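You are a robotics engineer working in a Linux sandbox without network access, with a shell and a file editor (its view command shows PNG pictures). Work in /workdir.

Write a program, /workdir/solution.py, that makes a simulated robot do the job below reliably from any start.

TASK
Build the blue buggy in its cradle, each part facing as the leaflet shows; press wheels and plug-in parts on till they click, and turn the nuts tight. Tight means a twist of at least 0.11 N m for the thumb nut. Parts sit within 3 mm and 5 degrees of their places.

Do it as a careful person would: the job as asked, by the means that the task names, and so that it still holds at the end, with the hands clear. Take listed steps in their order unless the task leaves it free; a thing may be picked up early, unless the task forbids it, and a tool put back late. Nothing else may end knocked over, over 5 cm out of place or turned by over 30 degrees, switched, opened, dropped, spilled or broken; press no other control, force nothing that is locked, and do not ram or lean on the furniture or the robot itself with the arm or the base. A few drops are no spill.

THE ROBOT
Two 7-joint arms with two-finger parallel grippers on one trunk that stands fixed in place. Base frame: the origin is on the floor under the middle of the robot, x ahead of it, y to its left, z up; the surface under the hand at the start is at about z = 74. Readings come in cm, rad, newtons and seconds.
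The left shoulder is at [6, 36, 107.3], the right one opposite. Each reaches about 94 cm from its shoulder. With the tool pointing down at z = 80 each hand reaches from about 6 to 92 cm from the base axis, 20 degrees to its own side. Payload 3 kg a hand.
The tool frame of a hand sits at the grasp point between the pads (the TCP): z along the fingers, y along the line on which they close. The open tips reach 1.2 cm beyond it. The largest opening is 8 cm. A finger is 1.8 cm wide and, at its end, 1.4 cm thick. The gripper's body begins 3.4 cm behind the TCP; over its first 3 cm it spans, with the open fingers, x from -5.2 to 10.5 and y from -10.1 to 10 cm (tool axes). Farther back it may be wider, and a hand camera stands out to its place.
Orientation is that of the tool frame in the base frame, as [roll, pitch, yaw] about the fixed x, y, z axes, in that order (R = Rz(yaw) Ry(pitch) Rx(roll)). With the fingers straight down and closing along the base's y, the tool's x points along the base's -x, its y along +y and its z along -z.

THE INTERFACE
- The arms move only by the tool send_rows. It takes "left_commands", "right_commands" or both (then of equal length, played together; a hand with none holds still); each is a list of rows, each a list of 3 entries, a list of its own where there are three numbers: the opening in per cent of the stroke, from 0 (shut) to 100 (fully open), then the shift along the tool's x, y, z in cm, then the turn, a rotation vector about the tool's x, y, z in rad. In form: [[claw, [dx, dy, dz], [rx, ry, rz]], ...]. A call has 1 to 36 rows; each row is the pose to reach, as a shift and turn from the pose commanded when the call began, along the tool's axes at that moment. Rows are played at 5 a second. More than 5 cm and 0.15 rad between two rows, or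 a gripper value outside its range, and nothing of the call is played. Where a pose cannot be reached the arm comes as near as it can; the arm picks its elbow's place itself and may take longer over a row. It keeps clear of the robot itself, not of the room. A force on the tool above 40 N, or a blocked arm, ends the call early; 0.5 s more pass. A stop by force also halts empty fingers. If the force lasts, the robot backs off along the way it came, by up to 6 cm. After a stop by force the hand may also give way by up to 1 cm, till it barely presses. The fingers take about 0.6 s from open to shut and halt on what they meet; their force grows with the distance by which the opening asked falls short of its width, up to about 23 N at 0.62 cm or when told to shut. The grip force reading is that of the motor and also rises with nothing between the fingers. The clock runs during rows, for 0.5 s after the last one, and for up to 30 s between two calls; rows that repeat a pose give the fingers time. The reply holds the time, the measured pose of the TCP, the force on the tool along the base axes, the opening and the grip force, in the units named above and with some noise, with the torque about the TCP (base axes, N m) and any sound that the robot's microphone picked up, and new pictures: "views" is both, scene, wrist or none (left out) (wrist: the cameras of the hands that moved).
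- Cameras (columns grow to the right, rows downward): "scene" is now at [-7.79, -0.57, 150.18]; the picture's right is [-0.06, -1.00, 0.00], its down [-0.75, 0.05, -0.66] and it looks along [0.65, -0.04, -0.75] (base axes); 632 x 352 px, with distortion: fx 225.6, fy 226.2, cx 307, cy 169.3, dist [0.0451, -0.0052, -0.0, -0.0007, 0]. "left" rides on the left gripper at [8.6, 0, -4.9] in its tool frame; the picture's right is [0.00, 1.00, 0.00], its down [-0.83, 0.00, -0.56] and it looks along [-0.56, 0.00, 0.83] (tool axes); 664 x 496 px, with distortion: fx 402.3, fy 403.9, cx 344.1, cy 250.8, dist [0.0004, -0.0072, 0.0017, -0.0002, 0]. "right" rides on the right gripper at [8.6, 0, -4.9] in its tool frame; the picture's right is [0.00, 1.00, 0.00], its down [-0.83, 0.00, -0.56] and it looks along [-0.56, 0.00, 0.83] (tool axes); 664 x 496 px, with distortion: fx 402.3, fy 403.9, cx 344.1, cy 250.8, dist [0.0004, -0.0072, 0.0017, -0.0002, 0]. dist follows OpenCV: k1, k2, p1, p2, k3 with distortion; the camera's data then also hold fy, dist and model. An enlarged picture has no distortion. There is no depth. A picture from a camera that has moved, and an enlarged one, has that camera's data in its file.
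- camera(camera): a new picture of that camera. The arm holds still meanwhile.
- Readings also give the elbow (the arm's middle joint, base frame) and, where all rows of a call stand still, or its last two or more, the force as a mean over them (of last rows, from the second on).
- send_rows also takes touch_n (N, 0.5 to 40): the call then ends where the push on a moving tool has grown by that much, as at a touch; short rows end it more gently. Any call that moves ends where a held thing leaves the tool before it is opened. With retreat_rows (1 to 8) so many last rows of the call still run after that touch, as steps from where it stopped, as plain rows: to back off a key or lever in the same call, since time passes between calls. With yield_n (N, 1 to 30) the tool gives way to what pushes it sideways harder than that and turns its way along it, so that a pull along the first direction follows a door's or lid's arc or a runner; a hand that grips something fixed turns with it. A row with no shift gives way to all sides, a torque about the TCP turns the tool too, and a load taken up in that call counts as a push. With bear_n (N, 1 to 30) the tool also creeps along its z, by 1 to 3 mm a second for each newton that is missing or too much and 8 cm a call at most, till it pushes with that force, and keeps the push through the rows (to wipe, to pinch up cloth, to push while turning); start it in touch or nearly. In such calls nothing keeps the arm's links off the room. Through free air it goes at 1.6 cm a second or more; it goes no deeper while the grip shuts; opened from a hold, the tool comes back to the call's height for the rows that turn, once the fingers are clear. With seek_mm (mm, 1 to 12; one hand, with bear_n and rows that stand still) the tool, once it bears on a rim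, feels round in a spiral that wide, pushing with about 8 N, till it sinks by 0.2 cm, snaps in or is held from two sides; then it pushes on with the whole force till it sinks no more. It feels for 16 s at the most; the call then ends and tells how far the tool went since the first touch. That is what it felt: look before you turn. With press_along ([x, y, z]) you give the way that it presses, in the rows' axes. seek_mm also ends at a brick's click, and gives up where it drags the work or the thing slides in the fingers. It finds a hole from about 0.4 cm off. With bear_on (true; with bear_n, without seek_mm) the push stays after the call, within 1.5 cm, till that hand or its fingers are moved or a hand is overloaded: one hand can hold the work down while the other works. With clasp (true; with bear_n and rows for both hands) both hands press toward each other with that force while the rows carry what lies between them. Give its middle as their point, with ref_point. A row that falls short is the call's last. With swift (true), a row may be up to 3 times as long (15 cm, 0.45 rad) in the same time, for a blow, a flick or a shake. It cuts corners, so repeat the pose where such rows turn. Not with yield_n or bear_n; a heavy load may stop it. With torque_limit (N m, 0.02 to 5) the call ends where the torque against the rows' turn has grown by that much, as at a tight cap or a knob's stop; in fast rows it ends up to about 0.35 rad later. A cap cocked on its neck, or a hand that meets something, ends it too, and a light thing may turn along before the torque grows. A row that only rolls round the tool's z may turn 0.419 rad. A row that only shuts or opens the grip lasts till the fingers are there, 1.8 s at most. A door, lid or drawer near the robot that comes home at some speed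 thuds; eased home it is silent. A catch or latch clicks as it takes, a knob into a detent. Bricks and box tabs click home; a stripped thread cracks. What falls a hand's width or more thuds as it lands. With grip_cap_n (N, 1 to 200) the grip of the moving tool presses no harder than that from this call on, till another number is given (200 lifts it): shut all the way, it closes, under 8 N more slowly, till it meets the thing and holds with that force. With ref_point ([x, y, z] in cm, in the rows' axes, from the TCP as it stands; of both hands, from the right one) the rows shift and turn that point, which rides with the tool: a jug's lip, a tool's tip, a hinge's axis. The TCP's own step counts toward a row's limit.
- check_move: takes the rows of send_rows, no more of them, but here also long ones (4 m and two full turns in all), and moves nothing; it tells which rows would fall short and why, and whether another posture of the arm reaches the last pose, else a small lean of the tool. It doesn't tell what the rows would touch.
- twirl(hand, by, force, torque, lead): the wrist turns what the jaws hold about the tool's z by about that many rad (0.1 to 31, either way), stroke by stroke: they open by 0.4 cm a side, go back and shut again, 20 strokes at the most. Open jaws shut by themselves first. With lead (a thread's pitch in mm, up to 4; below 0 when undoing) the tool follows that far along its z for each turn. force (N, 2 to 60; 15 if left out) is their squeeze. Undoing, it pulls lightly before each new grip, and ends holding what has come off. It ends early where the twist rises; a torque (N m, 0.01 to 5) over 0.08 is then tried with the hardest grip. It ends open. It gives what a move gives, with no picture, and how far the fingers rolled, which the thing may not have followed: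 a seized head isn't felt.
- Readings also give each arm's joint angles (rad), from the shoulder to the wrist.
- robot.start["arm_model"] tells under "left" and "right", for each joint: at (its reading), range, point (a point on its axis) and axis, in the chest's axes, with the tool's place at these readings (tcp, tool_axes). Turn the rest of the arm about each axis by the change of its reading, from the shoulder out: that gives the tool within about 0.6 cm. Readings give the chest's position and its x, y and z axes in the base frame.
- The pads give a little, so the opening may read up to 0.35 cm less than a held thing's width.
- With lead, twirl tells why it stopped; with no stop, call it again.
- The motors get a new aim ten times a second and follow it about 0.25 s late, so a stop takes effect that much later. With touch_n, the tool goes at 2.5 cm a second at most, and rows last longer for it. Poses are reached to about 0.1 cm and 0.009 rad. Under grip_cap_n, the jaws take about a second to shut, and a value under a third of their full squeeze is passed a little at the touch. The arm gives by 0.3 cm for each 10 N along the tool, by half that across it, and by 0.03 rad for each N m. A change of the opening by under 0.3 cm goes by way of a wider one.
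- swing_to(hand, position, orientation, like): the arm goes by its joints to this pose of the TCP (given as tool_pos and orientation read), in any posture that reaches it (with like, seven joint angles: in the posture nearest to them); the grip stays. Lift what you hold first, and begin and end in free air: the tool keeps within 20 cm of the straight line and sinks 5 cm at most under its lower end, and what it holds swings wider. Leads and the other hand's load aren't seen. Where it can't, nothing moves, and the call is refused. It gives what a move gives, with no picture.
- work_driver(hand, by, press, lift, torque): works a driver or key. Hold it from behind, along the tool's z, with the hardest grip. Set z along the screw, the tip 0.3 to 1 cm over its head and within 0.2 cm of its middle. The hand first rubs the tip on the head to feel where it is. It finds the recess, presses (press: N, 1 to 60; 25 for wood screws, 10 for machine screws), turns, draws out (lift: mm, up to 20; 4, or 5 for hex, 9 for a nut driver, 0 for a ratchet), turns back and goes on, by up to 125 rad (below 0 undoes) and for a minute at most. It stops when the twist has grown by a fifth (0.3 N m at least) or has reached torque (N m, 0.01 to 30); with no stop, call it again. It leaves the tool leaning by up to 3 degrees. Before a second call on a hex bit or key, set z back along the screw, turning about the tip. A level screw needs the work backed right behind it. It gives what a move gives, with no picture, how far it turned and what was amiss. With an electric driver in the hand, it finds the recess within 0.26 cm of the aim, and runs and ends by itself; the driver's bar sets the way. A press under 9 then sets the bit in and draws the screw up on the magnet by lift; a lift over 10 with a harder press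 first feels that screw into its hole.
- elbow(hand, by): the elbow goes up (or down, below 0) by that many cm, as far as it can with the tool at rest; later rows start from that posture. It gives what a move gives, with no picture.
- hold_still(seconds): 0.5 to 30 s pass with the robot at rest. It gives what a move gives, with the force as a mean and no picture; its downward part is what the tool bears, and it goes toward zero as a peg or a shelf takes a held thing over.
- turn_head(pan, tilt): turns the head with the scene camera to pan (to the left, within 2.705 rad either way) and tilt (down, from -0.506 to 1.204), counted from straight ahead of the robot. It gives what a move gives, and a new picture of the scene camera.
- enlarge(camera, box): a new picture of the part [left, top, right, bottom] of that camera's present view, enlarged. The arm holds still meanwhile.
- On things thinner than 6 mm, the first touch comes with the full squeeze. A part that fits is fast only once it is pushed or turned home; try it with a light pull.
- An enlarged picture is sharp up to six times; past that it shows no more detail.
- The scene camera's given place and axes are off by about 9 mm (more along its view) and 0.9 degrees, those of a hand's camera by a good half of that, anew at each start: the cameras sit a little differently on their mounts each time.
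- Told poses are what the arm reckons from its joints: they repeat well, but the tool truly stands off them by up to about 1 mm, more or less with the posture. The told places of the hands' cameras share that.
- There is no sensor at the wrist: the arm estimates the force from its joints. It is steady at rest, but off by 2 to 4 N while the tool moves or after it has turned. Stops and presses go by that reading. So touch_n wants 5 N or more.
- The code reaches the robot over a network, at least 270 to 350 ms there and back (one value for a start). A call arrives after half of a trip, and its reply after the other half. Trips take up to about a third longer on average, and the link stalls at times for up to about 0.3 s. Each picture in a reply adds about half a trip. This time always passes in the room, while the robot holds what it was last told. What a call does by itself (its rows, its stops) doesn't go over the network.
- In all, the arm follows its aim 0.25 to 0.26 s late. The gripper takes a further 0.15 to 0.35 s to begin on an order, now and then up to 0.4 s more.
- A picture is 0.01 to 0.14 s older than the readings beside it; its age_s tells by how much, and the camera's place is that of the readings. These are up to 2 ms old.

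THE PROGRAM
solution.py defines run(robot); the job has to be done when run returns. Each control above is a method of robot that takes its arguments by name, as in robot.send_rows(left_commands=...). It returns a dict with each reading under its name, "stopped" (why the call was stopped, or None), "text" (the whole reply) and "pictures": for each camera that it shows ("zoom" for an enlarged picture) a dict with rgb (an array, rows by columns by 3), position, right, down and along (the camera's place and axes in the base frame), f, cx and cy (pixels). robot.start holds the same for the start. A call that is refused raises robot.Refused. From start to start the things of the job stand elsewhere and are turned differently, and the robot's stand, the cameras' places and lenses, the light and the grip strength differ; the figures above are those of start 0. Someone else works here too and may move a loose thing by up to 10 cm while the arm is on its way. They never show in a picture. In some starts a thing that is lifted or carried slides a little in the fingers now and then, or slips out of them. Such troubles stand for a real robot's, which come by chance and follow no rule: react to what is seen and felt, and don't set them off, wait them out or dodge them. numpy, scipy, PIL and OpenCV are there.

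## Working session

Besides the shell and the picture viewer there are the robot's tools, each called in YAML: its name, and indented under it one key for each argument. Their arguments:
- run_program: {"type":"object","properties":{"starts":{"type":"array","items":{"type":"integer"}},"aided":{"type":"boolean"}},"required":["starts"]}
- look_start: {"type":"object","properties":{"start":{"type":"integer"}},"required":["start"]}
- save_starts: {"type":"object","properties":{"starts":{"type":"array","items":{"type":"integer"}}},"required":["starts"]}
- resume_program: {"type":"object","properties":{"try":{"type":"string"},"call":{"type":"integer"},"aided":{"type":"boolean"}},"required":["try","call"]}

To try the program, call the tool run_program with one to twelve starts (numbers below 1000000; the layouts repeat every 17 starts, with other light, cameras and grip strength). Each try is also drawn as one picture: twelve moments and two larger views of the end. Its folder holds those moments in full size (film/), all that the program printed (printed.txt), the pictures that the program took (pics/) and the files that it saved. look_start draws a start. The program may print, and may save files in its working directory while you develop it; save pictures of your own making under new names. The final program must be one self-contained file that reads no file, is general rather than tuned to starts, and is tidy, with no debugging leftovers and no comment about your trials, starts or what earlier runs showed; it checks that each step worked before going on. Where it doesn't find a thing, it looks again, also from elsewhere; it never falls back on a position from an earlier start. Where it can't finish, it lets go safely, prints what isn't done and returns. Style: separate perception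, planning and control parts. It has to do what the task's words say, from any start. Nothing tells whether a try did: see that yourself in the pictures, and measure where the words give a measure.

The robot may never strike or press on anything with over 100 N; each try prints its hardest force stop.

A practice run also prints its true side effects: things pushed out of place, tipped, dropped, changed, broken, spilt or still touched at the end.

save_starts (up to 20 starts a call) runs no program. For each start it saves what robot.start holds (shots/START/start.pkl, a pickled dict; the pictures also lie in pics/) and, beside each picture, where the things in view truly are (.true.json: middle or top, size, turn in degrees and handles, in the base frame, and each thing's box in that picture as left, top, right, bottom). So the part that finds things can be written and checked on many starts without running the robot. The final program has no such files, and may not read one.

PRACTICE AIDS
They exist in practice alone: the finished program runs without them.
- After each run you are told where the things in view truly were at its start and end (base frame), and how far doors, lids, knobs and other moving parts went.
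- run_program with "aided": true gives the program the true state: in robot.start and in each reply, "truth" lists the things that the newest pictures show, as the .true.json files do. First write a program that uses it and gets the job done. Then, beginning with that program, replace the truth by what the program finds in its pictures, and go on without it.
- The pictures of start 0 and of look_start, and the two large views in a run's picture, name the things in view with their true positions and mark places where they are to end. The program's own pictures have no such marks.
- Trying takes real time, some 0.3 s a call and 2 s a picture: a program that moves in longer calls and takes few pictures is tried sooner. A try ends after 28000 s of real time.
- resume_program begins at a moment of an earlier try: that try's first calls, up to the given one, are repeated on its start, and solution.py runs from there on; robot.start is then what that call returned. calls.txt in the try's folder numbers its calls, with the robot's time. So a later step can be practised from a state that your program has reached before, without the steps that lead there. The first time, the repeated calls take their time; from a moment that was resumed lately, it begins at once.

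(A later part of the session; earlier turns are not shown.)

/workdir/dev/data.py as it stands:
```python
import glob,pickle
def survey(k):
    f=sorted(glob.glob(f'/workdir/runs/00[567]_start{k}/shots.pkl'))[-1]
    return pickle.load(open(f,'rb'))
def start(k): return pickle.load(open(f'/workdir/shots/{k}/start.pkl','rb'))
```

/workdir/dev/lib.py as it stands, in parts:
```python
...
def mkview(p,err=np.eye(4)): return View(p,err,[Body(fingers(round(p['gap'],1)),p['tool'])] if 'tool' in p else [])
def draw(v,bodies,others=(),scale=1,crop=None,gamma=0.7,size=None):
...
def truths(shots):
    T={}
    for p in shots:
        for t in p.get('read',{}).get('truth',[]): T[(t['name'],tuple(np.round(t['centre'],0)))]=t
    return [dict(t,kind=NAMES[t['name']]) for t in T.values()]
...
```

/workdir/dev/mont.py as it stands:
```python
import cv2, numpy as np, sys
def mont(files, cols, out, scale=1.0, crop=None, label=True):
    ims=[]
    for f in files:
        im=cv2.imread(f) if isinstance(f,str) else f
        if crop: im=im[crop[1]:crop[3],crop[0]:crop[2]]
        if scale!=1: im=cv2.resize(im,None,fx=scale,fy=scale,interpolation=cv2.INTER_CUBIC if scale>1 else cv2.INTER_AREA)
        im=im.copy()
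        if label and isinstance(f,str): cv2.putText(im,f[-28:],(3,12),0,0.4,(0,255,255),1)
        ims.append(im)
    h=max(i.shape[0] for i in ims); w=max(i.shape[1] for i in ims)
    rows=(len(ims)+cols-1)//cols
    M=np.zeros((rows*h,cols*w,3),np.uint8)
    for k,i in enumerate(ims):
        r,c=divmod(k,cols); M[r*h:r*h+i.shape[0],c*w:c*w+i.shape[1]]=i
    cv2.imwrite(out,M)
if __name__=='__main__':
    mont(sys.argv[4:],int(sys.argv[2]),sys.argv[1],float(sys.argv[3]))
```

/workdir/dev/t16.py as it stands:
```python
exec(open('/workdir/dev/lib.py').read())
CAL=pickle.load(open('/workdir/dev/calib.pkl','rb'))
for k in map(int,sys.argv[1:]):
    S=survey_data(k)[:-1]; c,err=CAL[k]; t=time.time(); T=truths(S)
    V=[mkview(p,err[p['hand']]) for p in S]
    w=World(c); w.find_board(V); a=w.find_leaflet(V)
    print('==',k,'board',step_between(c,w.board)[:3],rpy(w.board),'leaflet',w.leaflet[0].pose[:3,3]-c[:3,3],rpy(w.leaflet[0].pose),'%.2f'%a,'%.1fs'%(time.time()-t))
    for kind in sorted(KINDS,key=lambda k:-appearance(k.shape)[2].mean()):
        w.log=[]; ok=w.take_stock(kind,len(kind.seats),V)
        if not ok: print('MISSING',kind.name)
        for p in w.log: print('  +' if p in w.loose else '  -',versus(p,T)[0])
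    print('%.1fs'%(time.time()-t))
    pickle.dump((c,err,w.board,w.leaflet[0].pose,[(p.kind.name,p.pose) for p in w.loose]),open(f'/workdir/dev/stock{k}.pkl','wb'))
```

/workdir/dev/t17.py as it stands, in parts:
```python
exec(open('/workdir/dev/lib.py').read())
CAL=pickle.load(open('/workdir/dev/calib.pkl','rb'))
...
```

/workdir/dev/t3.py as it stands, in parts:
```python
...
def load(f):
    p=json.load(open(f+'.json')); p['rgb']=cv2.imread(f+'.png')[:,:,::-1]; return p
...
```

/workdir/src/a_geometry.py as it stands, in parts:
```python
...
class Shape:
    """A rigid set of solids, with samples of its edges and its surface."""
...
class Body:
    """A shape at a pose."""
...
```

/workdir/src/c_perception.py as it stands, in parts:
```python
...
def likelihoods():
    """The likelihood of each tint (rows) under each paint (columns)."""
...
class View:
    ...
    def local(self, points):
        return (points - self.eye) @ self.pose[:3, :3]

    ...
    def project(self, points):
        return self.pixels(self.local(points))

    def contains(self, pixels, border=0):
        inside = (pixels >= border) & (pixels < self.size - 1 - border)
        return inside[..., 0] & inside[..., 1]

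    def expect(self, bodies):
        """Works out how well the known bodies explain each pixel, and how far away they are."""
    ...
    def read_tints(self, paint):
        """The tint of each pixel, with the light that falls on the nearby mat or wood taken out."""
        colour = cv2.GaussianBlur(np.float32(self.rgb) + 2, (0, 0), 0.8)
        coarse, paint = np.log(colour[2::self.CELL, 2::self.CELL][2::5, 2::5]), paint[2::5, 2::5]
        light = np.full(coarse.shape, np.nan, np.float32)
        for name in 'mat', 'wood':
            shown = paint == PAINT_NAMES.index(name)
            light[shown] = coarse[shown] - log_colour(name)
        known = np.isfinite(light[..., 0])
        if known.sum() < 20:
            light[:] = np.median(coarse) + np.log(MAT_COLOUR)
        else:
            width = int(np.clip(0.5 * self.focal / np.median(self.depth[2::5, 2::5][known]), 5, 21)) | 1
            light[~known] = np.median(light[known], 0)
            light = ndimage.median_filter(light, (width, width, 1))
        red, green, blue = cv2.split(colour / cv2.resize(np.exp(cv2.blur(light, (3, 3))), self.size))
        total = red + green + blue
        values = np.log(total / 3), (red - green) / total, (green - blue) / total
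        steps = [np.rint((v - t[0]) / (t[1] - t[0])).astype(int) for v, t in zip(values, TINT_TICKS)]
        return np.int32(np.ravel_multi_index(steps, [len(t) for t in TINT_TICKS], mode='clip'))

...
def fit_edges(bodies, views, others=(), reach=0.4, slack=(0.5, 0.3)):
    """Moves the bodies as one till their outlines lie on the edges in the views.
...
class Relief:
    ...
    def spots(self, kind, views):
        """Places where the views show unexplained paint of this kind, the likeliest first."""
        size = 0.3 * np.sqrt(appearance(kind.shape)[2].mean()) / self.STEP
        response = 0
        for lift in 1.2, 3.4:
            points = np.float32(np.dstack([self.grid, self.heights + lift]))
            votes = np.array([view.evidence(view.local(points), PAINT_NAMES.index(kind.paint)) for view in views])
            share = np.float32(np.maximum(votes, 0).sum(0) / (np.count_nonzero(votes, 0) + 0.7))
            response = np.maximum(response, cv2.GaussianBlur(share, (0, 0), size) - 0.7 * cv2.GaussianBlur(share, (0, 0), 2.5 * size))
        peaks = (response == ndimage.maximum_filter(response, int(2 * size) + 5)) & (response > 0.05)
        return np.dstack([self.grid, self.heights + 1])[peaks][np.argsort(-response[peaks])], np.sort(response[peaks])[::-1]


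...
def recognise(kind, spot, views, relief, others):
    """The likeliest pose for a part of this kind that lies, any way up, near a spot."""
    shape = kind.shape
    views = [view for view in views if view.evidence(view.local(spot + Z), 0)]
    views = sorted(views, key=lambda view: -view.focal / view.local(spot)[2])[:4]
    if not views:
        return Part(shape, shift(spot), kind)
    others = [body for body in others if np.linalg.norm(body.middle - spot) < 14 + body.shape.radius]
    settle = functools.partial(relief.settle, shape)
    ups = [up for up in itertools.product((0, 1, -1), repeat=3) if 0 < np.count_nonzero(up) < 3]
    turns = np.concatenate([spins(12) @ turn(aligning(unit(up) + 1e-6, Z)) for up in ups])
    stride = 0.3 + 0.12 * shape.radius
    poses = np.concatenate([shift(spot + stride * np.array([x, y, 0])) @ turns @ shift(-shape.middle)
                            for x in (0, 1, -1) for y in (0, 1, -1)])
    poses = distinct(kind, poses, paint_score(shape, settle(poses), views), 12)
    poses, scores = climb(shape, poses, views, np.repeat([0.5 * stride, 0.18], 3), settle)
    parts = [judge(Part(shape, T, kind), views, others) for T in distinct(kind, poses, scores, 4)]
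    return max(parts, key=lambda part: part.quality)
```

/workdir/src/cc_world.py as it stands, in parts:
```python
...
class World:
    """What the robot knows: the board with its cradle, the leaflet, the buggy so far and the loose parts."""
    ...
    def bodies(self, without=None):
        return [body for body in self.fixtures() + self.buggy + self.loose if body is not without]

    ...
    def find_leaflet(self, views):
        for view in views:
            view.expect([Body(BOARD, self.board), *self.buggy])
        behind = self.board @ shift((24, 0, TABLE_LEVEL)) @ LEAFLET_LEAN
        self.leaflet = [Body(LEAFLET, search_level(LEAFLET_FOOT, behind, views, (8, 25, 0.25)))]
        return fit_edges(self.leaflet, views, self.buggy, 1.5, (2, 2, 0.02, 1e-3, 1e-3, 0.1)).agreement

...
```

View /workdir/dev/v.png

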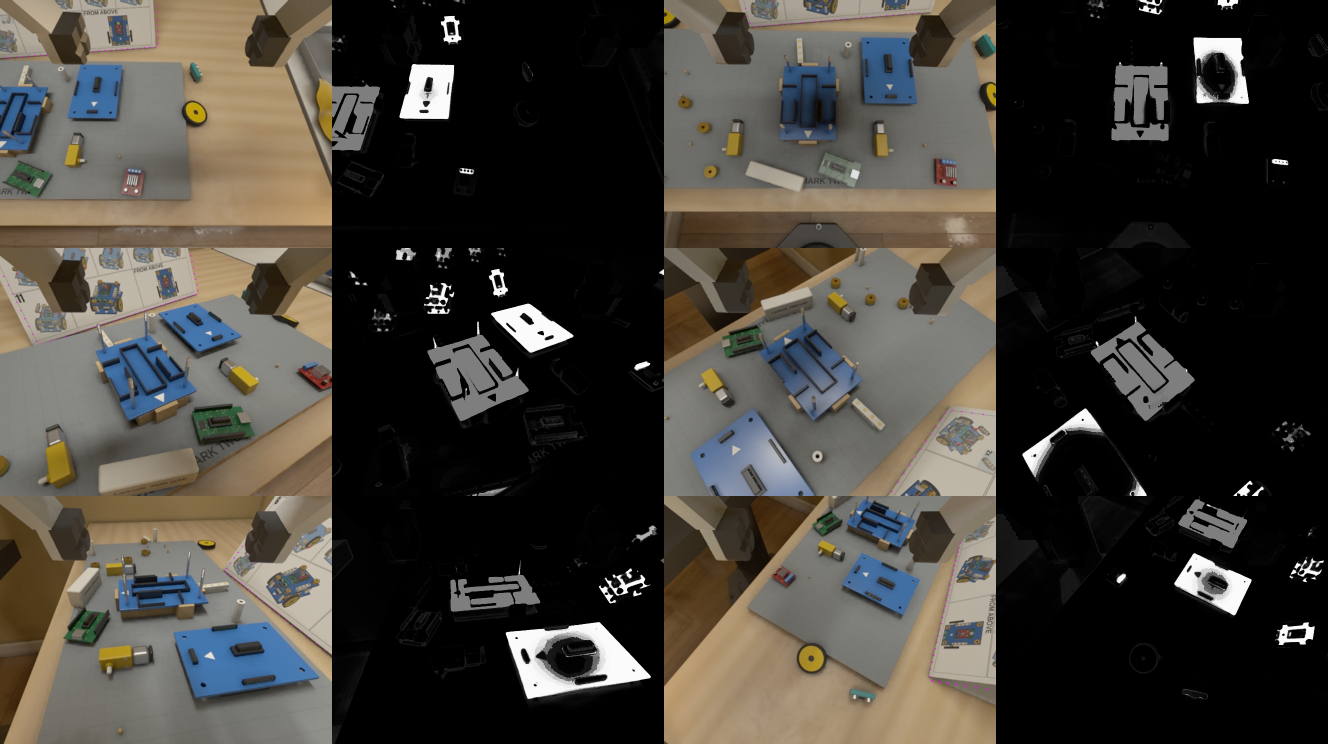

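```bash
cd /workdir && python - <<'E'
s=open('src/c_perception.py').read()
s=s.replace("""            light[~known] = np.median(light[known], 0)
""","""            usual = np.median(light[known], 0)
            light[~(np.ptp(light - usual, axis=2) < 0.25)] = usual
""")
s=s.replace("size = 0.3 * np.sqrt(appearance","size = 0.38 * np.sqrt(appearance")
s=s.replace("stride = 0.3 + 0.12 * shape.radius","stride = 0.25 + 0.16 * shape.radius")
open('src/c_perception.py','w').write(s)
s=open('src/cc_world.py').read()
s=s.replace("""        return fit_edges(self.leaflet, views, self.buggy, 1.5,""","""        return fit_edges(self.leaflet, views, self.buggy, 2.5,""")
open('src/cc_world.py','w').write(s)
E
(python dev/t16.py 0 1 2 3 4 5 6 7 > /tmp/a.txt &  python dev/t16.py 8 9 10 11 12 13 14 15 16 > /tmp/b.txt; wait)
cat > dev/flt.py <<'E'
import sys,re
for l in sys.stdin:
    l=l.rstrip()
    if l.startswith('=='): print(l[:5]); continue
    m=re.search(r' q ([-\d.]+)',l); d=re.search(r'\| d ([\d.]+) dz ([\d.]+)',l)
    if not m: print(l); continue
    q=float(m[1])
    if l[2]=='+' and (q<0.75 or d and (float(d[1])>0.4)) or l[2]=='-' and q>0.55: print(l)
E
cat /tmp/a.txt /tmp/b.txt | python dev/flt.py
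```

```text
== 0 
MISSING spacer
  - spacer   [63.2 35.2 74.9] tilt  89 yaw  126 q 0.65 (0.61 0.09) | d 2.93 dz 4.11 tilt 0
13.7s
== 1 
  - battery  [15.  -3.6 75.9] tilt  82 yaw  -82 q 0.58 (0.30 0.68) | d 36.59 dz 1.79 tilt 0
  - battery  [14.9 17.2 75.5] tilt  57 yaw  -90 q 0.57 (0.38 0.48) | d 19.47 dz 2.14 tilt 0
  - computer [ 25.  -12.9  76.2] tilt  92 yaw  102 q 0.75 (0.62 0.32) | d 0.12 dz 0.15 tilt 90
  + computer [ 19.8 -36.1  75.5] tilt  25 yaw  -89 q 0.85 (0.43 1.05) | d 23.76 dz 1.06 tilt 90
  - strip    [14.4 26.  76.9] tilt 126 yaw -112 q 0.63 (0.19 1.11)
  - strip    [ 17.3 -34.4  78.3] tilt 146 yaw   90 q 0.60 (0.25 0.86)
MISSING spacer
  + spacer   [73.4 25.7 75.8] tilt  60 yaw  -95 q 0.63 (0.39 0.61) | d 16.39 dz 2.31 tilt 0
  - spacer   [16.4 -3.2 75.3] tilt 103 yaw   20 q 0.58 (0.27 0.77) | d 30.45 dz 3.28 tilt 0
  - spacer   [15.9 28.4 75.7] tilt  70 yaw  118 q 0.60 (0.25 0.87) | d 28.91 dz 2.71 tilt 0
  + spacer   [ 17.7 -35.2  78.1] tilt 108 yaw   -7 q 0.65 (0.30 0.89) | d 54.85 dz 1.09 tilt 0
  + spacer   [ 15.9 -25.   74.7] tilt  96 yaw    6 q 0.69 (0.37 0.81) | d 46.90 dz 4.08 tilt 0
14.1s
== 2 
  - battery  [15.5 15.1 75.9] tilt  10 yaw  -96 q 0.67 (0.41 0.65) | d 53.65 dz 0.82 tilt 0
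  - driver   [ 20.1 -35.2  75.7] tilt 131 yaw   84 q 0.66 (0.38 0.71) | d 35.41 dz 0.40 tilt 19
  + strip    [16.2 -9.7 75.2] tilt 174 yaw   95 q 0.65 (0.30 0.88)
  - strip    [16.   7.4 75.1] tilt 174 yaw  -95 q 0.59 (0.33 0.63)
  + strip    [29.4 41.  75.8] tilt  98 yaw   43 q 0.67 (0.50 0.41)
  - strip    [ 15.7 -14.9  76.7] tilt 104 yaw  153 q 0.57 (0.21 0.90)
MISSING spacer
  + spacer   [46.6 39.7 76.6] tilt  83 yaw  -29 q 0.72 (0.48 0.59) | d 8.34 dz 2.18 tilt 0
  - spacer   [46.2 39.5 76.8] tilt  65 yaw  -17 q 0.71 (0.53 0.46) | d 8.53 dz 1.45 tilt 0
  - spacer   [16.   6.7 74.6] tilt  87 yaw  -22 q 0.61 (0.37 0.60) | d 27.93 dz 4.30 tilt 0
  + spacer   [16.  13.8 74.6] tilt  97 yaw  -14 q 0.63 (0.36 0.68) | d 24.32 dz 4.12 tilt 0
  + spacer   [ 66.6 -23.2  81.3] tilt 151 yaw  -80 q 0.73 (0.44 0.74) | d 39.16 dz 3.64 tilt 0
16.1s
== 3 
  - battery  [ 15.7 -14.7  76.4] tilt 172 yaw  -83 q 0.69 (0.43 0.66) | d 50.95 dz 1.58 tilt 0
  - battery  [ 16.6 -42.6  76.9] tilt  93 yaw   44 q 0.60 (0.26 0.86) | d 71.04 dz 1.57 tilt 0
  - computer [ 19.7 -45.9  75. ] tilt   5 yaw  -86 q 0.81 (0.42 0.97) | d 32.77 dz 2.17 tilt 0
  - motor    [ 19.6 -46.   76.6] tilt  95 yaw   92 q 0.75 (0.40 0.89) | d 33.41 dz 1.16 tilt 90
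  - sensor   [ 21.  -44.6  75.9] tilt 162 yaw  172 q 0.58 (0.22 0.90)
  - strip    [ 73.4 -25.1  76.8] tilt 114 yaw  156 q 0.64 (0.32 0.82)
  - strip    [ 68.5 -25.5  80.5] tilt  95 yaw  163 q 0.70 (0.27 1.08)
  + spacer   [ 67.9 -25.4  81.8] tilt 141 yaw   98 q 0.62 (0.27 0.87) | d 18.83 dz 4.13 tilt 0
  - spacer   [ 73.2 -25.   75.8] tilt  31 yaw   -9 q 0.61 (0.32 0.72) | d 21.36 dz 1.95 tilt 0
  + spacer   [54.8 31.5 75.9] tilt 167 yaw   60 q 0.75 (0.63 0.29) | d 0.47 dz 0.09 tilt 0
  - spacer   [ 14.9 -34.5  75.6] tilt 150 yaw   61 q 0.58 (0.24 0.84) | d 50.09 dz 2.15 tilt 0
  - spacer   [ 16.3 -12.5  75.2] tilt  73 yaw   -7 q 0.61 (0.33 0.72) | d 32.35 dz 1.52 tilt 0
  + spacer   [16.   6.2 74.9] tilt  86 yaw -159 q 0.63 (0.37 0.65) | d 16.25 dz 2.16 tilt 0
13.0s
== 4 
  - battery  [ 64.4 -51.6  78.9] tilt  56 yaw -163 q 0.64 (0.27 0.94) | d 84.31 dz 6.07 tilt 0
  + battery  [ 15.7 -10.7  76.1] tilt 175 yaw  -86 q 0.68 (0.39 0.72) | d 66.03 dz 0.79 tilt 0
  - battery  [15.4 12.2 75.9] tilt   1 yaw  -91 q 0.64 (0.37 0.69) | d 54.09 dz 0.34 tilt 0
  - motor    [16.1 49.7 76. ] tilt  86 yaw  -89 q 0.56 (0.25 0.78) | d 40.84 dz 1.76 tilt 90
  - strip    [62.9 32.2 76.8] tilt 101 yaw   17 q 0.60 (0.33 0.69)
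  + strip    [16.   6.1 74.9] tilt  45 yaw   89 q 0.62 (0.37 0.63)
  - strip    [15.9 13.1 75. ] tilt 173 yaw   88 q 0.58 (0.27 0.78)
  - strip    [ 69.7 -51.6  76.9] tilt 117 yaw   27 q 0.59 (0.34 0.62)
MISSING spacer
  - spacer   [61.7 32.1 76.7] tilt  97 yaw  119 q 0.59 (0.35 0.60) | d 21.68 dz 2.10 tilt 0
  + spacer   [48.9 21.7 77. ] tilt  86 yaw -170 q 0.76 (0.57 0.47) | d 5.35 dz 1.90 tilt 0
  - spacer   [16.1 14.  74.8] tilt  95 yaw  174 q 0.64 (0.34 0.76) | d 28.75 dz 4.08 tilt 0
  + spacer   [16.  16.1 74.7] tilt  94 yaw  176 q 0.64 (0.34 0.75) | d 28.52 dz 4.17 tilt 0
  + spacer   [16.  47.3 74.7] tilt 103 yaw  -34 q 0.66 (0.38 0.70) | d 25.15 dz 2.07 tilt 0
17.2s
== 5 
  + battery  [15.2 -4.3 75.9] tilt  81 yaw  -90 q 0.66 (0.36 0.76) | d 38.77 dz 1.80 tilt 0
  - battery  [15.1 18.  75.7] tilt 109 yaw  -94 q 0.62 (0.36 0.65) | d 32.14 dz 1.90 tilt 0
  - motor    [ 20.8 -38.9  75.6] tilt  86 yaw   87 q 0.64 (0.26 0.96) | d 35.35 dz 1.89 tilt 90
  - driver   [ 19.8 -34.2  75.6] tilt 142 yaw  -94 q 0.71 (0.42 0.73) | d 55.39 dz 1.61 tilt 0
  - strip    [16.1 17.2 75.1] tilt 131 yaw  -92 q 0.62 (0.34 0.70)
  - strip    [ 72.2 -17.6  76.8] tilt 132 yaw  168 q 0.61 (0.33 0.71)
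  + strip    [ 66.9 -17.7  80.8] tilt 132 yaw  167 q 0.69 (0.31 0.95)
  + spacer   [64.7 33.6 75. ] tilt  98 yaw  -31 q 0.65 (0.51 0.36) | d 15.46 dz 3.78 tilt 0
  + spacer   [ 72.3 -17.5  75.5] tilt  64 yaw  103 q 0.73 (0.52 0.53) | d 34.78 dz 2.71 tilt 0
  - nut      [23.  51.9 74.4] tilt   2 yaw  153 q 0.60 (0.22 0.93) | d 23.23 dz 2.06 tilt 0
  - nut      [19.9 35.2 75.1] tilt 133 yaw  -98 q 0.60 (0.26 0.87) | d 11.05 dz 1.80 tilt 0
17.9s
== 6 
  - battery  [ 66.3 -45.3  78. ] tilt  43 yaw  -20 q 0.69 (0.37 0.81) | d 64.77 dz 2.26 tilt 0
  - motor    [ 21.6 -35.2  75.5] tilt  99 yaw  -83 q 0.68 (0.32 0.90) | d 34.35 dz 1.91 tilt 90
  - driver   [ 20.8 -27.8  75.6] tilt 146 yaw   77 q 0.62 (0.32 0.75) | d 21.35 dz 1.83 tilt 0
  - driver   [ 21.  -35.4  76.4] tilt 103 yaw -144 q 0.56 (0.33 0.56) | d 27.70 dz 1.87 tilt 0
  - strip    [76.6 26.7 76.6] tilt 129 yaw   22 q 0.58 (0.40 0.44)
  - strip    [ 21.  -37.5  74.8] tilt 168 yaw   85 q 0.67 (0.34 0.83)
  + spacer   [77.7 26.5 75.7] tilt 123 yaw   84 q 0.67 (0.55 0.30) | d 25.69 dz 2.34 tilt 0
  + spacer   [46.8 41.3 76. ] tilt 156 yaw   24 q 0.69 (0.60 0.22) | d 0.78 dz 0.15 tilt 0
  + spacer   [ 21.8 -37.7  75.2] tilt 113 yaw  176 q 0.65 (0.36 0.72) | d 45.36 dz 1.28 tilt 0
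  - spacer   [ 20.5 -29.4  75.8] tilt  37 yaw   83 q 0.57 (0.25 0.79) | d 37.74 dz 0.16 tilt 0
  - nut      [23.7 36.  74.8] tilt  42 yaw   -2 q 0.56 (0.18 0.94) | d 10.22 dz 1.93 tilt 0
15.7s
== 7 
  - driver   [ 20.7 -37.5  75.3] tilt 147 yaw  -87 q 0.60 (0.33 0.66) | d 29.88 dz 0.36 tilt 180
  + strip    [41.5 44.  74.9] tilt 106 yaw   98 q 0.70 (0.57 0.33)
  - strip    [ 20.9 -38.9  74.5] tilt  92 yaw   85 q 0.62 (0.26 0.88)
  + spacer   [77.7 23.2 75.6] tilt  50 yaw  -78 q 0.73 (0.48 0.62) | d 27.58 dz 2.28 tilt 0
  + spacer   [ 21.6 -40.   74.8] tilt  74 yaw   -9 q 0.63 (0.34 0.73) | d 52.50 dz 3.74 tilt 0
  + spacer   [ 20.7 -28.4  75.8] tilt 135 yaw  -33 q 0.65 (0.34 0.77) | d 41.86 dz 2.03 tilt 0
14.2s
== 8 
  - driver   [ 21.4 -38.7  75.2] tilt 154 yaw   84 q 0.56 (0.29 0.69) | d 20.62 dz 0.31 tilt 0
  - strip    [ 21.6 -39.8  74.5] tilt 173 yaw  -86 q 0.60 (0.25 0.88)
  - strip    [ 22.1 -45.6  74.9] tilt 117 yaw   82 q 0.66 (0.35 0.80)
MISSING spacer
  - spacer   [ 22.2 -45.5  74.6] tilt  75 yaw  -14 q 0.60 (0.30 0.75) | d 67.57 dz 3.88 tilt 0
  - spacer   [33.2 29.3 77.3] tilt 176 yaw  176 q 0.62 (0.53 0.23) | d 1.70 dz 1.41 tilt 0
  - spacer   [ 22.  -44.1  74.4] tilt  94 yaw    4 q 0.60 (0.29 0.77) | d 66.55 dz 4.47 tilt 0
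  + spacer   [79.3 12.  75.5] tilt  58 yaw   90 q 0.70 (0.43 0.67) | d 15.87 dz 0.75 tilt 0
  - spacer   [ 22.7 -46.2  75.2] tilt 115 yaw   58 q 0.59 (0.31 0.70) | d 67.93 dz 3.06 tilt 0
  - spacer   [ 22.6 -38.8  75.1] tilt 112 yaw  -90 q 0.59 (0.31 0.71) | d 61.79 dz 3.29 tilt 0
  + spacer   [ 74.8 -30.6  81.7] tilt 105 yaw  -32 q 0.67 (0.39 0.71) | d 46.40 dz 4.85 tilt 0
  - nut      [28.7 24.1 75. ] tilt 102 yaw  144 q 0.60 (0.33 0.68) | d 9.75 dz 0.26 tilt 90
13.6s
== 9 
  - deck     [81.6  9.2 91.2] tilt  40 yaw -131 q 0.60 (0.60 -0.00) | d 28.52 dz 15.90 tilt 0
  + wheel    [ 45.4 -13.3  76.9] tilt 178 yaw  116 q 1.12 (0.74 0.95) | d 0.41 dz 0.43 tilt 0
  - strip    [60.8 47.2 76.2] tilt  98 yaw   56 q 0.61 (0.42 0.47)
  + strip    [86.4 30.4 76.1] tilt 150 yaw  178 q 0.73 (0.51 0.53)
  - spacer   [62.3 47.3 74.3] tilt  88 yaw  -10 q 0.87 (0.54 0.82) | d 0.49 dz 0.38 tilt 90
  + spacer   [70.9 30.9 76.7] tilt  96 yaw  177 q 0.75 (0.57 0.44) | d 6.49 dz 2.11 tilt 0
  + spacer   [ 36.2 -17.4  75.4] tilt  68 yaw  -53 q 0.82 (0.42 0.99) | d 35.36 dz 2.95 tilt 0
  - spacer   [ 35.9 -25.4  75. ] tilt  91 yaw -137 q 0.59 (0.29 0.73) | d 43.07 dz 3.98 tilt 0
  + spacer   [82.3 29.8 76.2] tilt  58 yaw   14 q 0.63 (0.49 0.36) | d 17.54 dz 1.85 tilt 0
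13.2s
== 10
  - battery  [ 79.9 -42.   79. ] tilt 119 yaw   10 q 0.62 (0.23 0.98) | d 94.08 dz 7.37 tilt 90
  - motor    [ 26.5 -22.2  76.9] tilt  58 yaw -128 q 0.63 (0.22 1.02) | d 28.19 dz 2.16 tilt 90
  - driver   [28.2 45.1 76. ] tilt 129 yaw   -1 q 0.56 (0.24 0.80) | d 77.96 dz 1.93 tilt 0
  - strip    [35.1 30.8 74.7] tilt 149 yaw    5 q 0.62 (0.43 0.47)
  + strip    [84.3 -6.2 76.9] tilt 130 yaw  176 q 0.65 (0.36 0.73)
  - strip    [ 80.1 -41.5  76.7] tilt 116 yaw -156 q 0.58 (0.33 0.61)
  + strip    [ 73.8 -41.4  76.9] tilt 123 yaw  172 q 0.64 (0.36 0.71)
  + spacer   [62.2 35.4 76.9] tilt  90 yaw  178 q 0.74 (0.59 0.38) | d 6.73 dz 2.13 tilt 0
  + spacer   [24.8 -6.5 75.3] tilt  54 yaw  180 q 0.66 (0.35 0.77) | d 28.34 dz 0.88 tilt 0
  - spacer   [46.9 47.1 74.7] tilt  76 yaw -176 q 0.58 (0.44 0.34) | d 10.13 dz 3.81 tilt 0
  - nut      [28.5 16.2 75.1] tilt  79 yaw -118 q 0.59 (0.19 1.01) | d 25.37 dz 1.79 tilt 0
11.3s
== 11
  - battery  [15.9 12.2 76.3] tilt   7 yaw  -94 q 0.67 (0.38 0.73) | d 45.65 dz 1.52 tilt 0
  + battery  [57.8 32.  77.6] tilt  41 yaw  128 q 0.74 (0.62 0.30) | d 0.77 dz 0.48 tilt 0
  - battery  [15.  -9.7 75.6] tilt 103 yaw   92 q 0.68 (0.37 0.78) | d 59.03 dz 1.90 tilt 0
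  - computer [ 19.6 -31.5  75.2] tilt  21 yaw  -91 q 0.78 (0.37 1.02) | d 17.31 dz 0.65 tilt 0
  - driver   [ 20.2 -39.4  75.6] tilt 146 yaw  -83 q 0.67 (0.38 0.72) | d 37.79 dz 1.63 tilt 0
  - strip    [17.2  5.6 76.3] tilt 137 yaw   20 q 0.57 (0.33 0.61)
  - strip    [16.4 12.1 75.4] tilt 173 yaw   82 q 0.56 (0.24 0.81)
  - strip    [15.7 -8.8 74.7] tilt  44 yaw   90 q 0.64 (0.33 0.76)
  - strip    [ 15.8 -11.1  74.7] tilt  44 yaw  -85 q 0.63 (0.32 0.79)
MISSING spacer
  - spacer   [16.3  5.2 75. ] tilt  83 yaw -172 q 0.58 (0.31 0.69) | d 40.31 dz 3.81 tilt 0
  - spacer   [16.5  9.8 75.1] tilt 108 yaw  -17 q 0.56 (0.30 0.65) | d 38.75 dz 3.36 tilt 0
  - spacer   [16.2 12.1 74.9] tilt  80 yaw -155 q 0.61 (0.30 0.76) | d 38.52 dz 3.81 tilt 0
  + spacer   [16.  -9.  74.7] tilt  94 yaw -176 q 0.63 (0.32 0.79) | d 41.94 dz 4.20 tilt 0
  - spacer   [16.3 -5.  75. ] tilt  72 yaw  -27 q 0.60 (0.29 0.76) | d 41.39 dz 3.45 tilt 0
  - spacer   [ 16.9 -16.2  75.5] tilt  49 yaw  125 q 0.56 (0.28 0.70) | d 42.41 dz 2.41 tilt 0
  + spacer   [15.3 21.7 75.8] tilt  46 yaw   15 q 0.69 (0.35 0.86) | d 38.84 dz 2.03 tilt 0
  - nut      [23.2 42.9 75.2] tilt  86 yaw  -25 q 0.57 (0.28 0.72) | d 18.90 dz 1.58 tilt 0
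15.6s
== 12
  - battery  [ 71.8 -56.3  79.1] tilt  64 yaw   13 q 0.65 (0.32 0.82) | d 91.42 dz 6.67 tilt 0
  - strip    [ 73.8 -55.8  77.2] tilt 122 yaw   17 q 0.63 (0.29 0.86)
  + spacer   [36.   8.2 76. ] tilt   2 yaw  -60 q 0.66 (0.62 0.11) | d 0.11 dz 0.09 tilt 0
  - spacer   [80.1 18.  76. ] tilt 127 yaw  148 q 0.58 (0.40 0.43) | d 31.36 dz 2.02 tilt 0
  + spacer   [38.6 23.5 77.7] tilt 173 yaw   11 q 0.74 (0.61 0.34) | d 0.24 dz 0.09 tilt 0
14.5s
== 13
  - battery  [ 15.6 -18.7  75.9] tilt  49 yaw   93 q 0.68 (0.41 0.70) | d 51.01 dz 1.67 tilt 15
  - battery  [14.9  3.6 75.5] tilt 100 yaw   87 q 0.62 (0.34 0.69) | d 32.45 dz 2.50 tilt 15
  + battery  [ 15.6 -44.7  75.9] tilt 109 yaw -103 q 0.69 (0.37 0.80) | d 75.45 dz 0.99 tilt 15
  - motor    [ 21.5 -46.4  76. ] tilt  86 yaw   82 q 0.79 (0.42 0.93) | d 28.50 dz 1.61 tilt 90
  - driver   [ 20.3 -47.5  75.3] tilt 164 yaw   87 q 0.65 (0.39 0.65) | d 41.26 dz 1.90 tilt 0
  - strip    [ 15.8 -16.4  74.8] tilt  46 yaw  -83 q 0.61 (0.29 0.81)
MISSING spacer
  - spacer   [ 16.  -17.7  74.6] tilt  88 yaw -165 q 0.61 (0.29 0.80) | d 36.27 dz 4.30 tilt 0
  - spacer   [ 16.  -22.   74.6] tilt  96 yaw    6 q 0.61 (0.31 0.73) | d 39.04 dz 4.16 tilt 0
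  + spacer   [54.5 23.2 77.8] tilt 171 yaw  -14 q 0.69 (0.58 0.26) | d 0.43 dz 0.13 tilt 0
  - spacer   [16.3  1.7 74.9] tilt  80 yaw -168 q 0.59 (0.30 0.73) | d 24.86 dz 3.78 tilt 0
  + nut      [25.9 18.8 74.8] tilt   6 yaw  156 q 0.74 (0.57 0.42) | d 0.25 dz 0.27 tilt 0
  - nut      [23.2 33.8 75.2] tilt  88 yaw   92 q 0.56 (0.28 0.71) | d 15.20 dz 1.01 tilt 0
  + nut      [45.6 28.3 74.8] tilt 170 yaw   50 q 0.69 (0.69 0.00) | d 0.26 dz 0.32 tilt 0
18.8s
== 14
  - battery  [15.8 17.2 76.3] tilt 178 yaw  -92 q 0.62 (0.34 0.72) | d 18.04 dz 1.30 tilt 0
  - driver   [ 19.9 -26.3  76.3] tilt 105 yaw   72 q 0.56 (0.29 0.68) | d 22.67 dz 1.45 tilt 36
  - strip    [15.8 16.5 75. ] tilt 167 yaw  -93 q 0.56 (0.22 0.86)
  + strip    [16.2 12.1 75.2] tilt 135 yaw  -91 q 0.67 (0.43 0.62)
  + strip    [15.8 -5.  74.8] tilt  49 yaw  -86 q 0.64 (0.30 0.84)
  + spacer   [46.8 19.5 76.4] tilt  90 yaw  -88 q 0.66 (0.43 0.56) | d 5.74 dz 2.64 tilt 0
  + spacer   [ 66.  -15.1  82.2] tilt 128 yaw   73 q 0.68 (0.38 0.76) | d 19.06 dz 4.73 tilt 0
  + spacer   [52.3 21.  76.9] tilt  92 yaw -170 q 0.76 (0.53 0.58) | d 7.91 dz 2.09 tilt 0
  - spacer   [16.3 19.1 74.9] tilt  95 yaw  173 q 0.60 (0.28 0.79) | d 18.14 dz 2.08 tilt 0
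  - spacer   [16.4 20.3 75.1] tilt  75 yaw  -31 q 0.57 (0.26 0.75) | d 17.13 dz 1.58 tilt 0
16.6s
== 15
  + battery  [47.6 34.9 77.4] tilt  95 yaw    8 q 0.79 (0.55 0.60) | d 0.41 dz 0.39 tilt 0
  - battery  [ 69.7 -51.4  78.1] tilt  47 yaw   28 q 0.58 (0.22 0.90) | d 88.71 dz 2.97 tilt 0
  + spacer   [32.1  8.6 75.9] tilt   8 yaw  -25 q 0.64 (0.51 0.32) | d 0.21 dz 0.12 tilt 0
  + spacer   [ 74.  -19.6  80.3] tilt 114 yaw  -97 q 0.64 (0.32 0.80) | d 40.35 dz 3.13 tilt 0
  + spacer   [ 22.3 -31.6  75.1] tilt  67 yaw  -24 q 0.70 (0.39 0.78) | d 41.42 dz 1.37 tilt 0
  - spacer   [ 22.2 -37.5  75. ] tilt  69 yaw   -4 q 0.67 (0.39 0.69) | d 47.21 dz 1.57 tilt 0
15.3s
== 16
  - battery  [ 21.4 -30.6  76.2] tilt  84 yaw  -77 q 0.84 (0.50 0.86) | d 38.32 dz 1.84 tilt 0
  - computer [ 21.4 -28.   76.3] tilt  79 yaw   80 q 0.72 (0.33 0.97) | d 30.13 dz 1.00 tilt 32
  + wheel    [ 31.3 -16.3  75.9] tilt 155 yaw  -27 q 1.10 (0.73 0.93) | d 0.41 dz 0.82 tilt 25
  - strip    [30.8 37.3 74.2] tilt 102 yaw  -44 q 0.68 (0.52 0.41)
  - strip    [ 18.9 -15.6  76.8] tilt 126 yaw   96 q 0.60 (0.20 1.00)
  + spacer   [32.1 20.6 76. ] tilt   8 yaw  -40 q 0.66 (0.55 0.28) | d 0.27 dz 0.18 tilt 0
  + spacer   [ 22.5 -35.9  75.2] tilt 112 yaw   32 q 0.69 (0.38 0.77) | d 57.06 dz 1.35 tilt 0
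  + spacer   [ 74.2 -18.5  81.5] tilt  50 yaw  -54 q 0.65 (0.37 0.70) | d 57.69 dz 5.81 tilt 0
15.4s
```

```bash
cd /workdir && cat > dev/t18.py <<'E'
exec(open('/workdir/dev/lib.py').read())
ims=[]
for k,idx in ((0,0),(1,0),(1,1),(2,0),(4,1),(8,0),(13,2)):
    S=survey_data(k)[:-1]; c,err,b,l,_=pickle.load(open(f'/workdir/dev/stock{k}.pkl','rb')); T=[t for t in truths(S) if t['kind']=='spacer']
    found=[P for n,P in _ if n=='spacer']; T=[t for t in T if min([np.linalg.norm(P[:3,3]-t['centre']) for P in found])>1]
    t=T[idx%len(T)]; print(k,t['centre'])
    V=[mkview(p,err[p['hand']]) for p in S]; w=World(c); w.leaflet=[Body(LEAFLET,l)]
    V=[v for v in V if v.contains(v.project(np.array(t['centre'])),20)][:5]; row=[]
    for v in V:
        v.expect(w.bodies()); L=likelihoods()[v.tints][...,PAINT_NAMES.index('white')]; e=(L-v.backdrop)/(L+v.backdrop)
        u=v.project(np.array(t['centre'])); r=v.focal/v.local(np.array(t['centre']))[2]*4; M=np.array([[65/r,0,65-u[0]*65/r],[0,65/r,65-u[1]*65/r]])
        row+=[cv2.warpAffine(v.rgb[:,:,::-1],M,(130,130))[::-1,::-1],cv2.cvtColor(cv2.warpAffine(np.uint8(127+127*e),M,(130,130))[::-1,::-1],cv2.COLOR_GRAY2BGR)]
    ims+=row+[np.zeros((130,130,3),np.uint8)]*(10-len(row))
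mont(ims,10,'/workdir/dev/v.png')
E
python dev/t18.py
```

```text
0 [62.5, 34.9, 77.7]
1 [54.5, 17.1, 77.7]
1 [41.1, 14.4, 77.7]
2 [52.4, 33.8, 77.7]
4 [56.9, 9.1, 77.7]
8 [32.2, 29.0, 75.9]
13 [54.0, -13.5, 77.7]
```

View /workdir/dev/v.png

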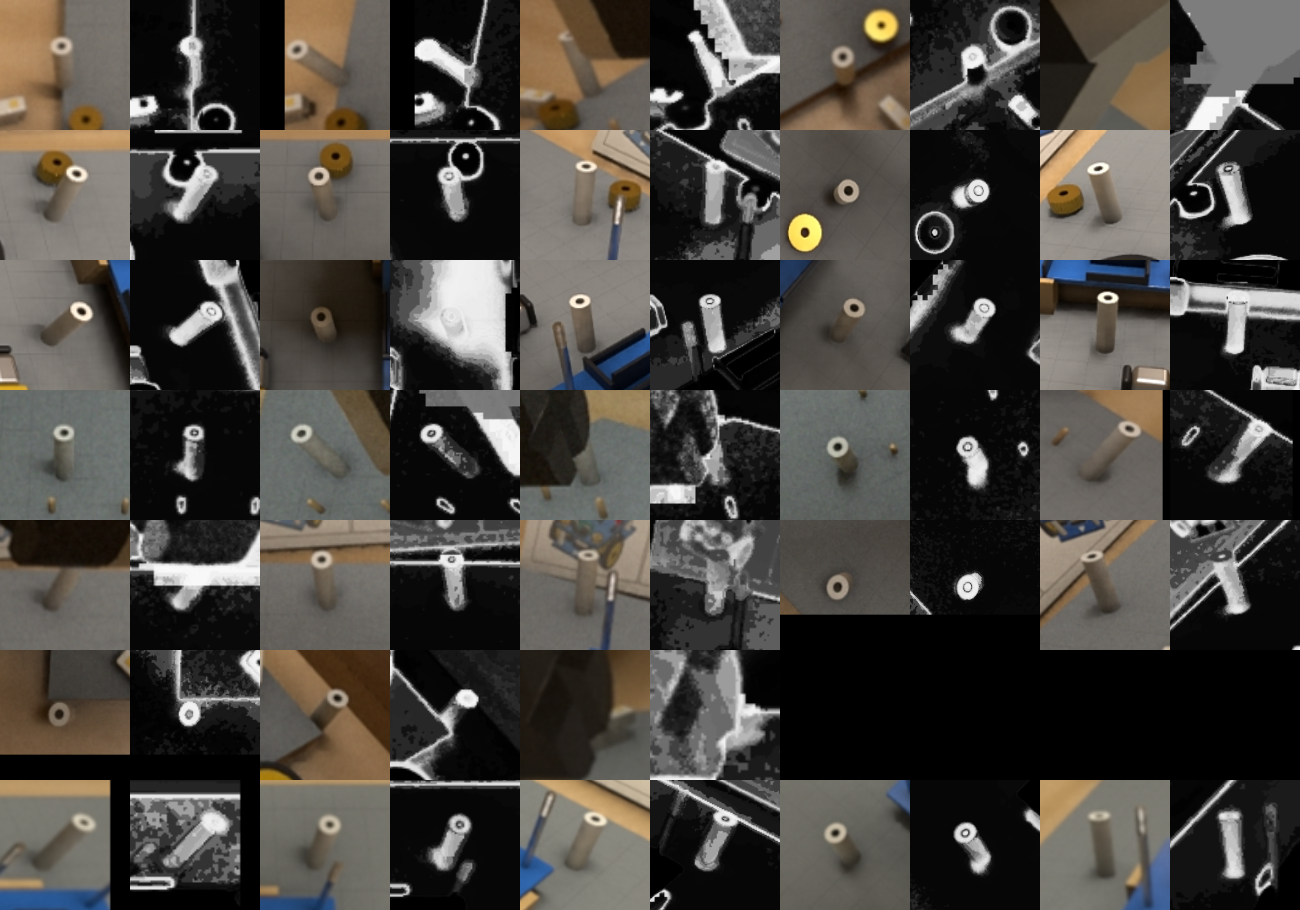

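```bash
cd /workdir && cat > dev/t19.py <<'E'
exec(open('/workdir/dev/lib.py').read())
ims=[]
for k in (2,5,10):
    S=survey_data(k)[:-1]; c,err,b,l,_=pickle.load(open(f'/workdir/dev/stock{k}.pkl','rb'))
    for i in (0,6,10):
        v=mkview(S[i],err[S[i]['hand']]); ims.append(draw(v,[Body(LEAFLET,l),Body(BOARD,b),Body(Shape(TABLE.solids,2),b)]))
mont(ims,3,'/workdir/dev/v.png',0.7)
E
python dev/t19.py
```

```text
(no output)
```

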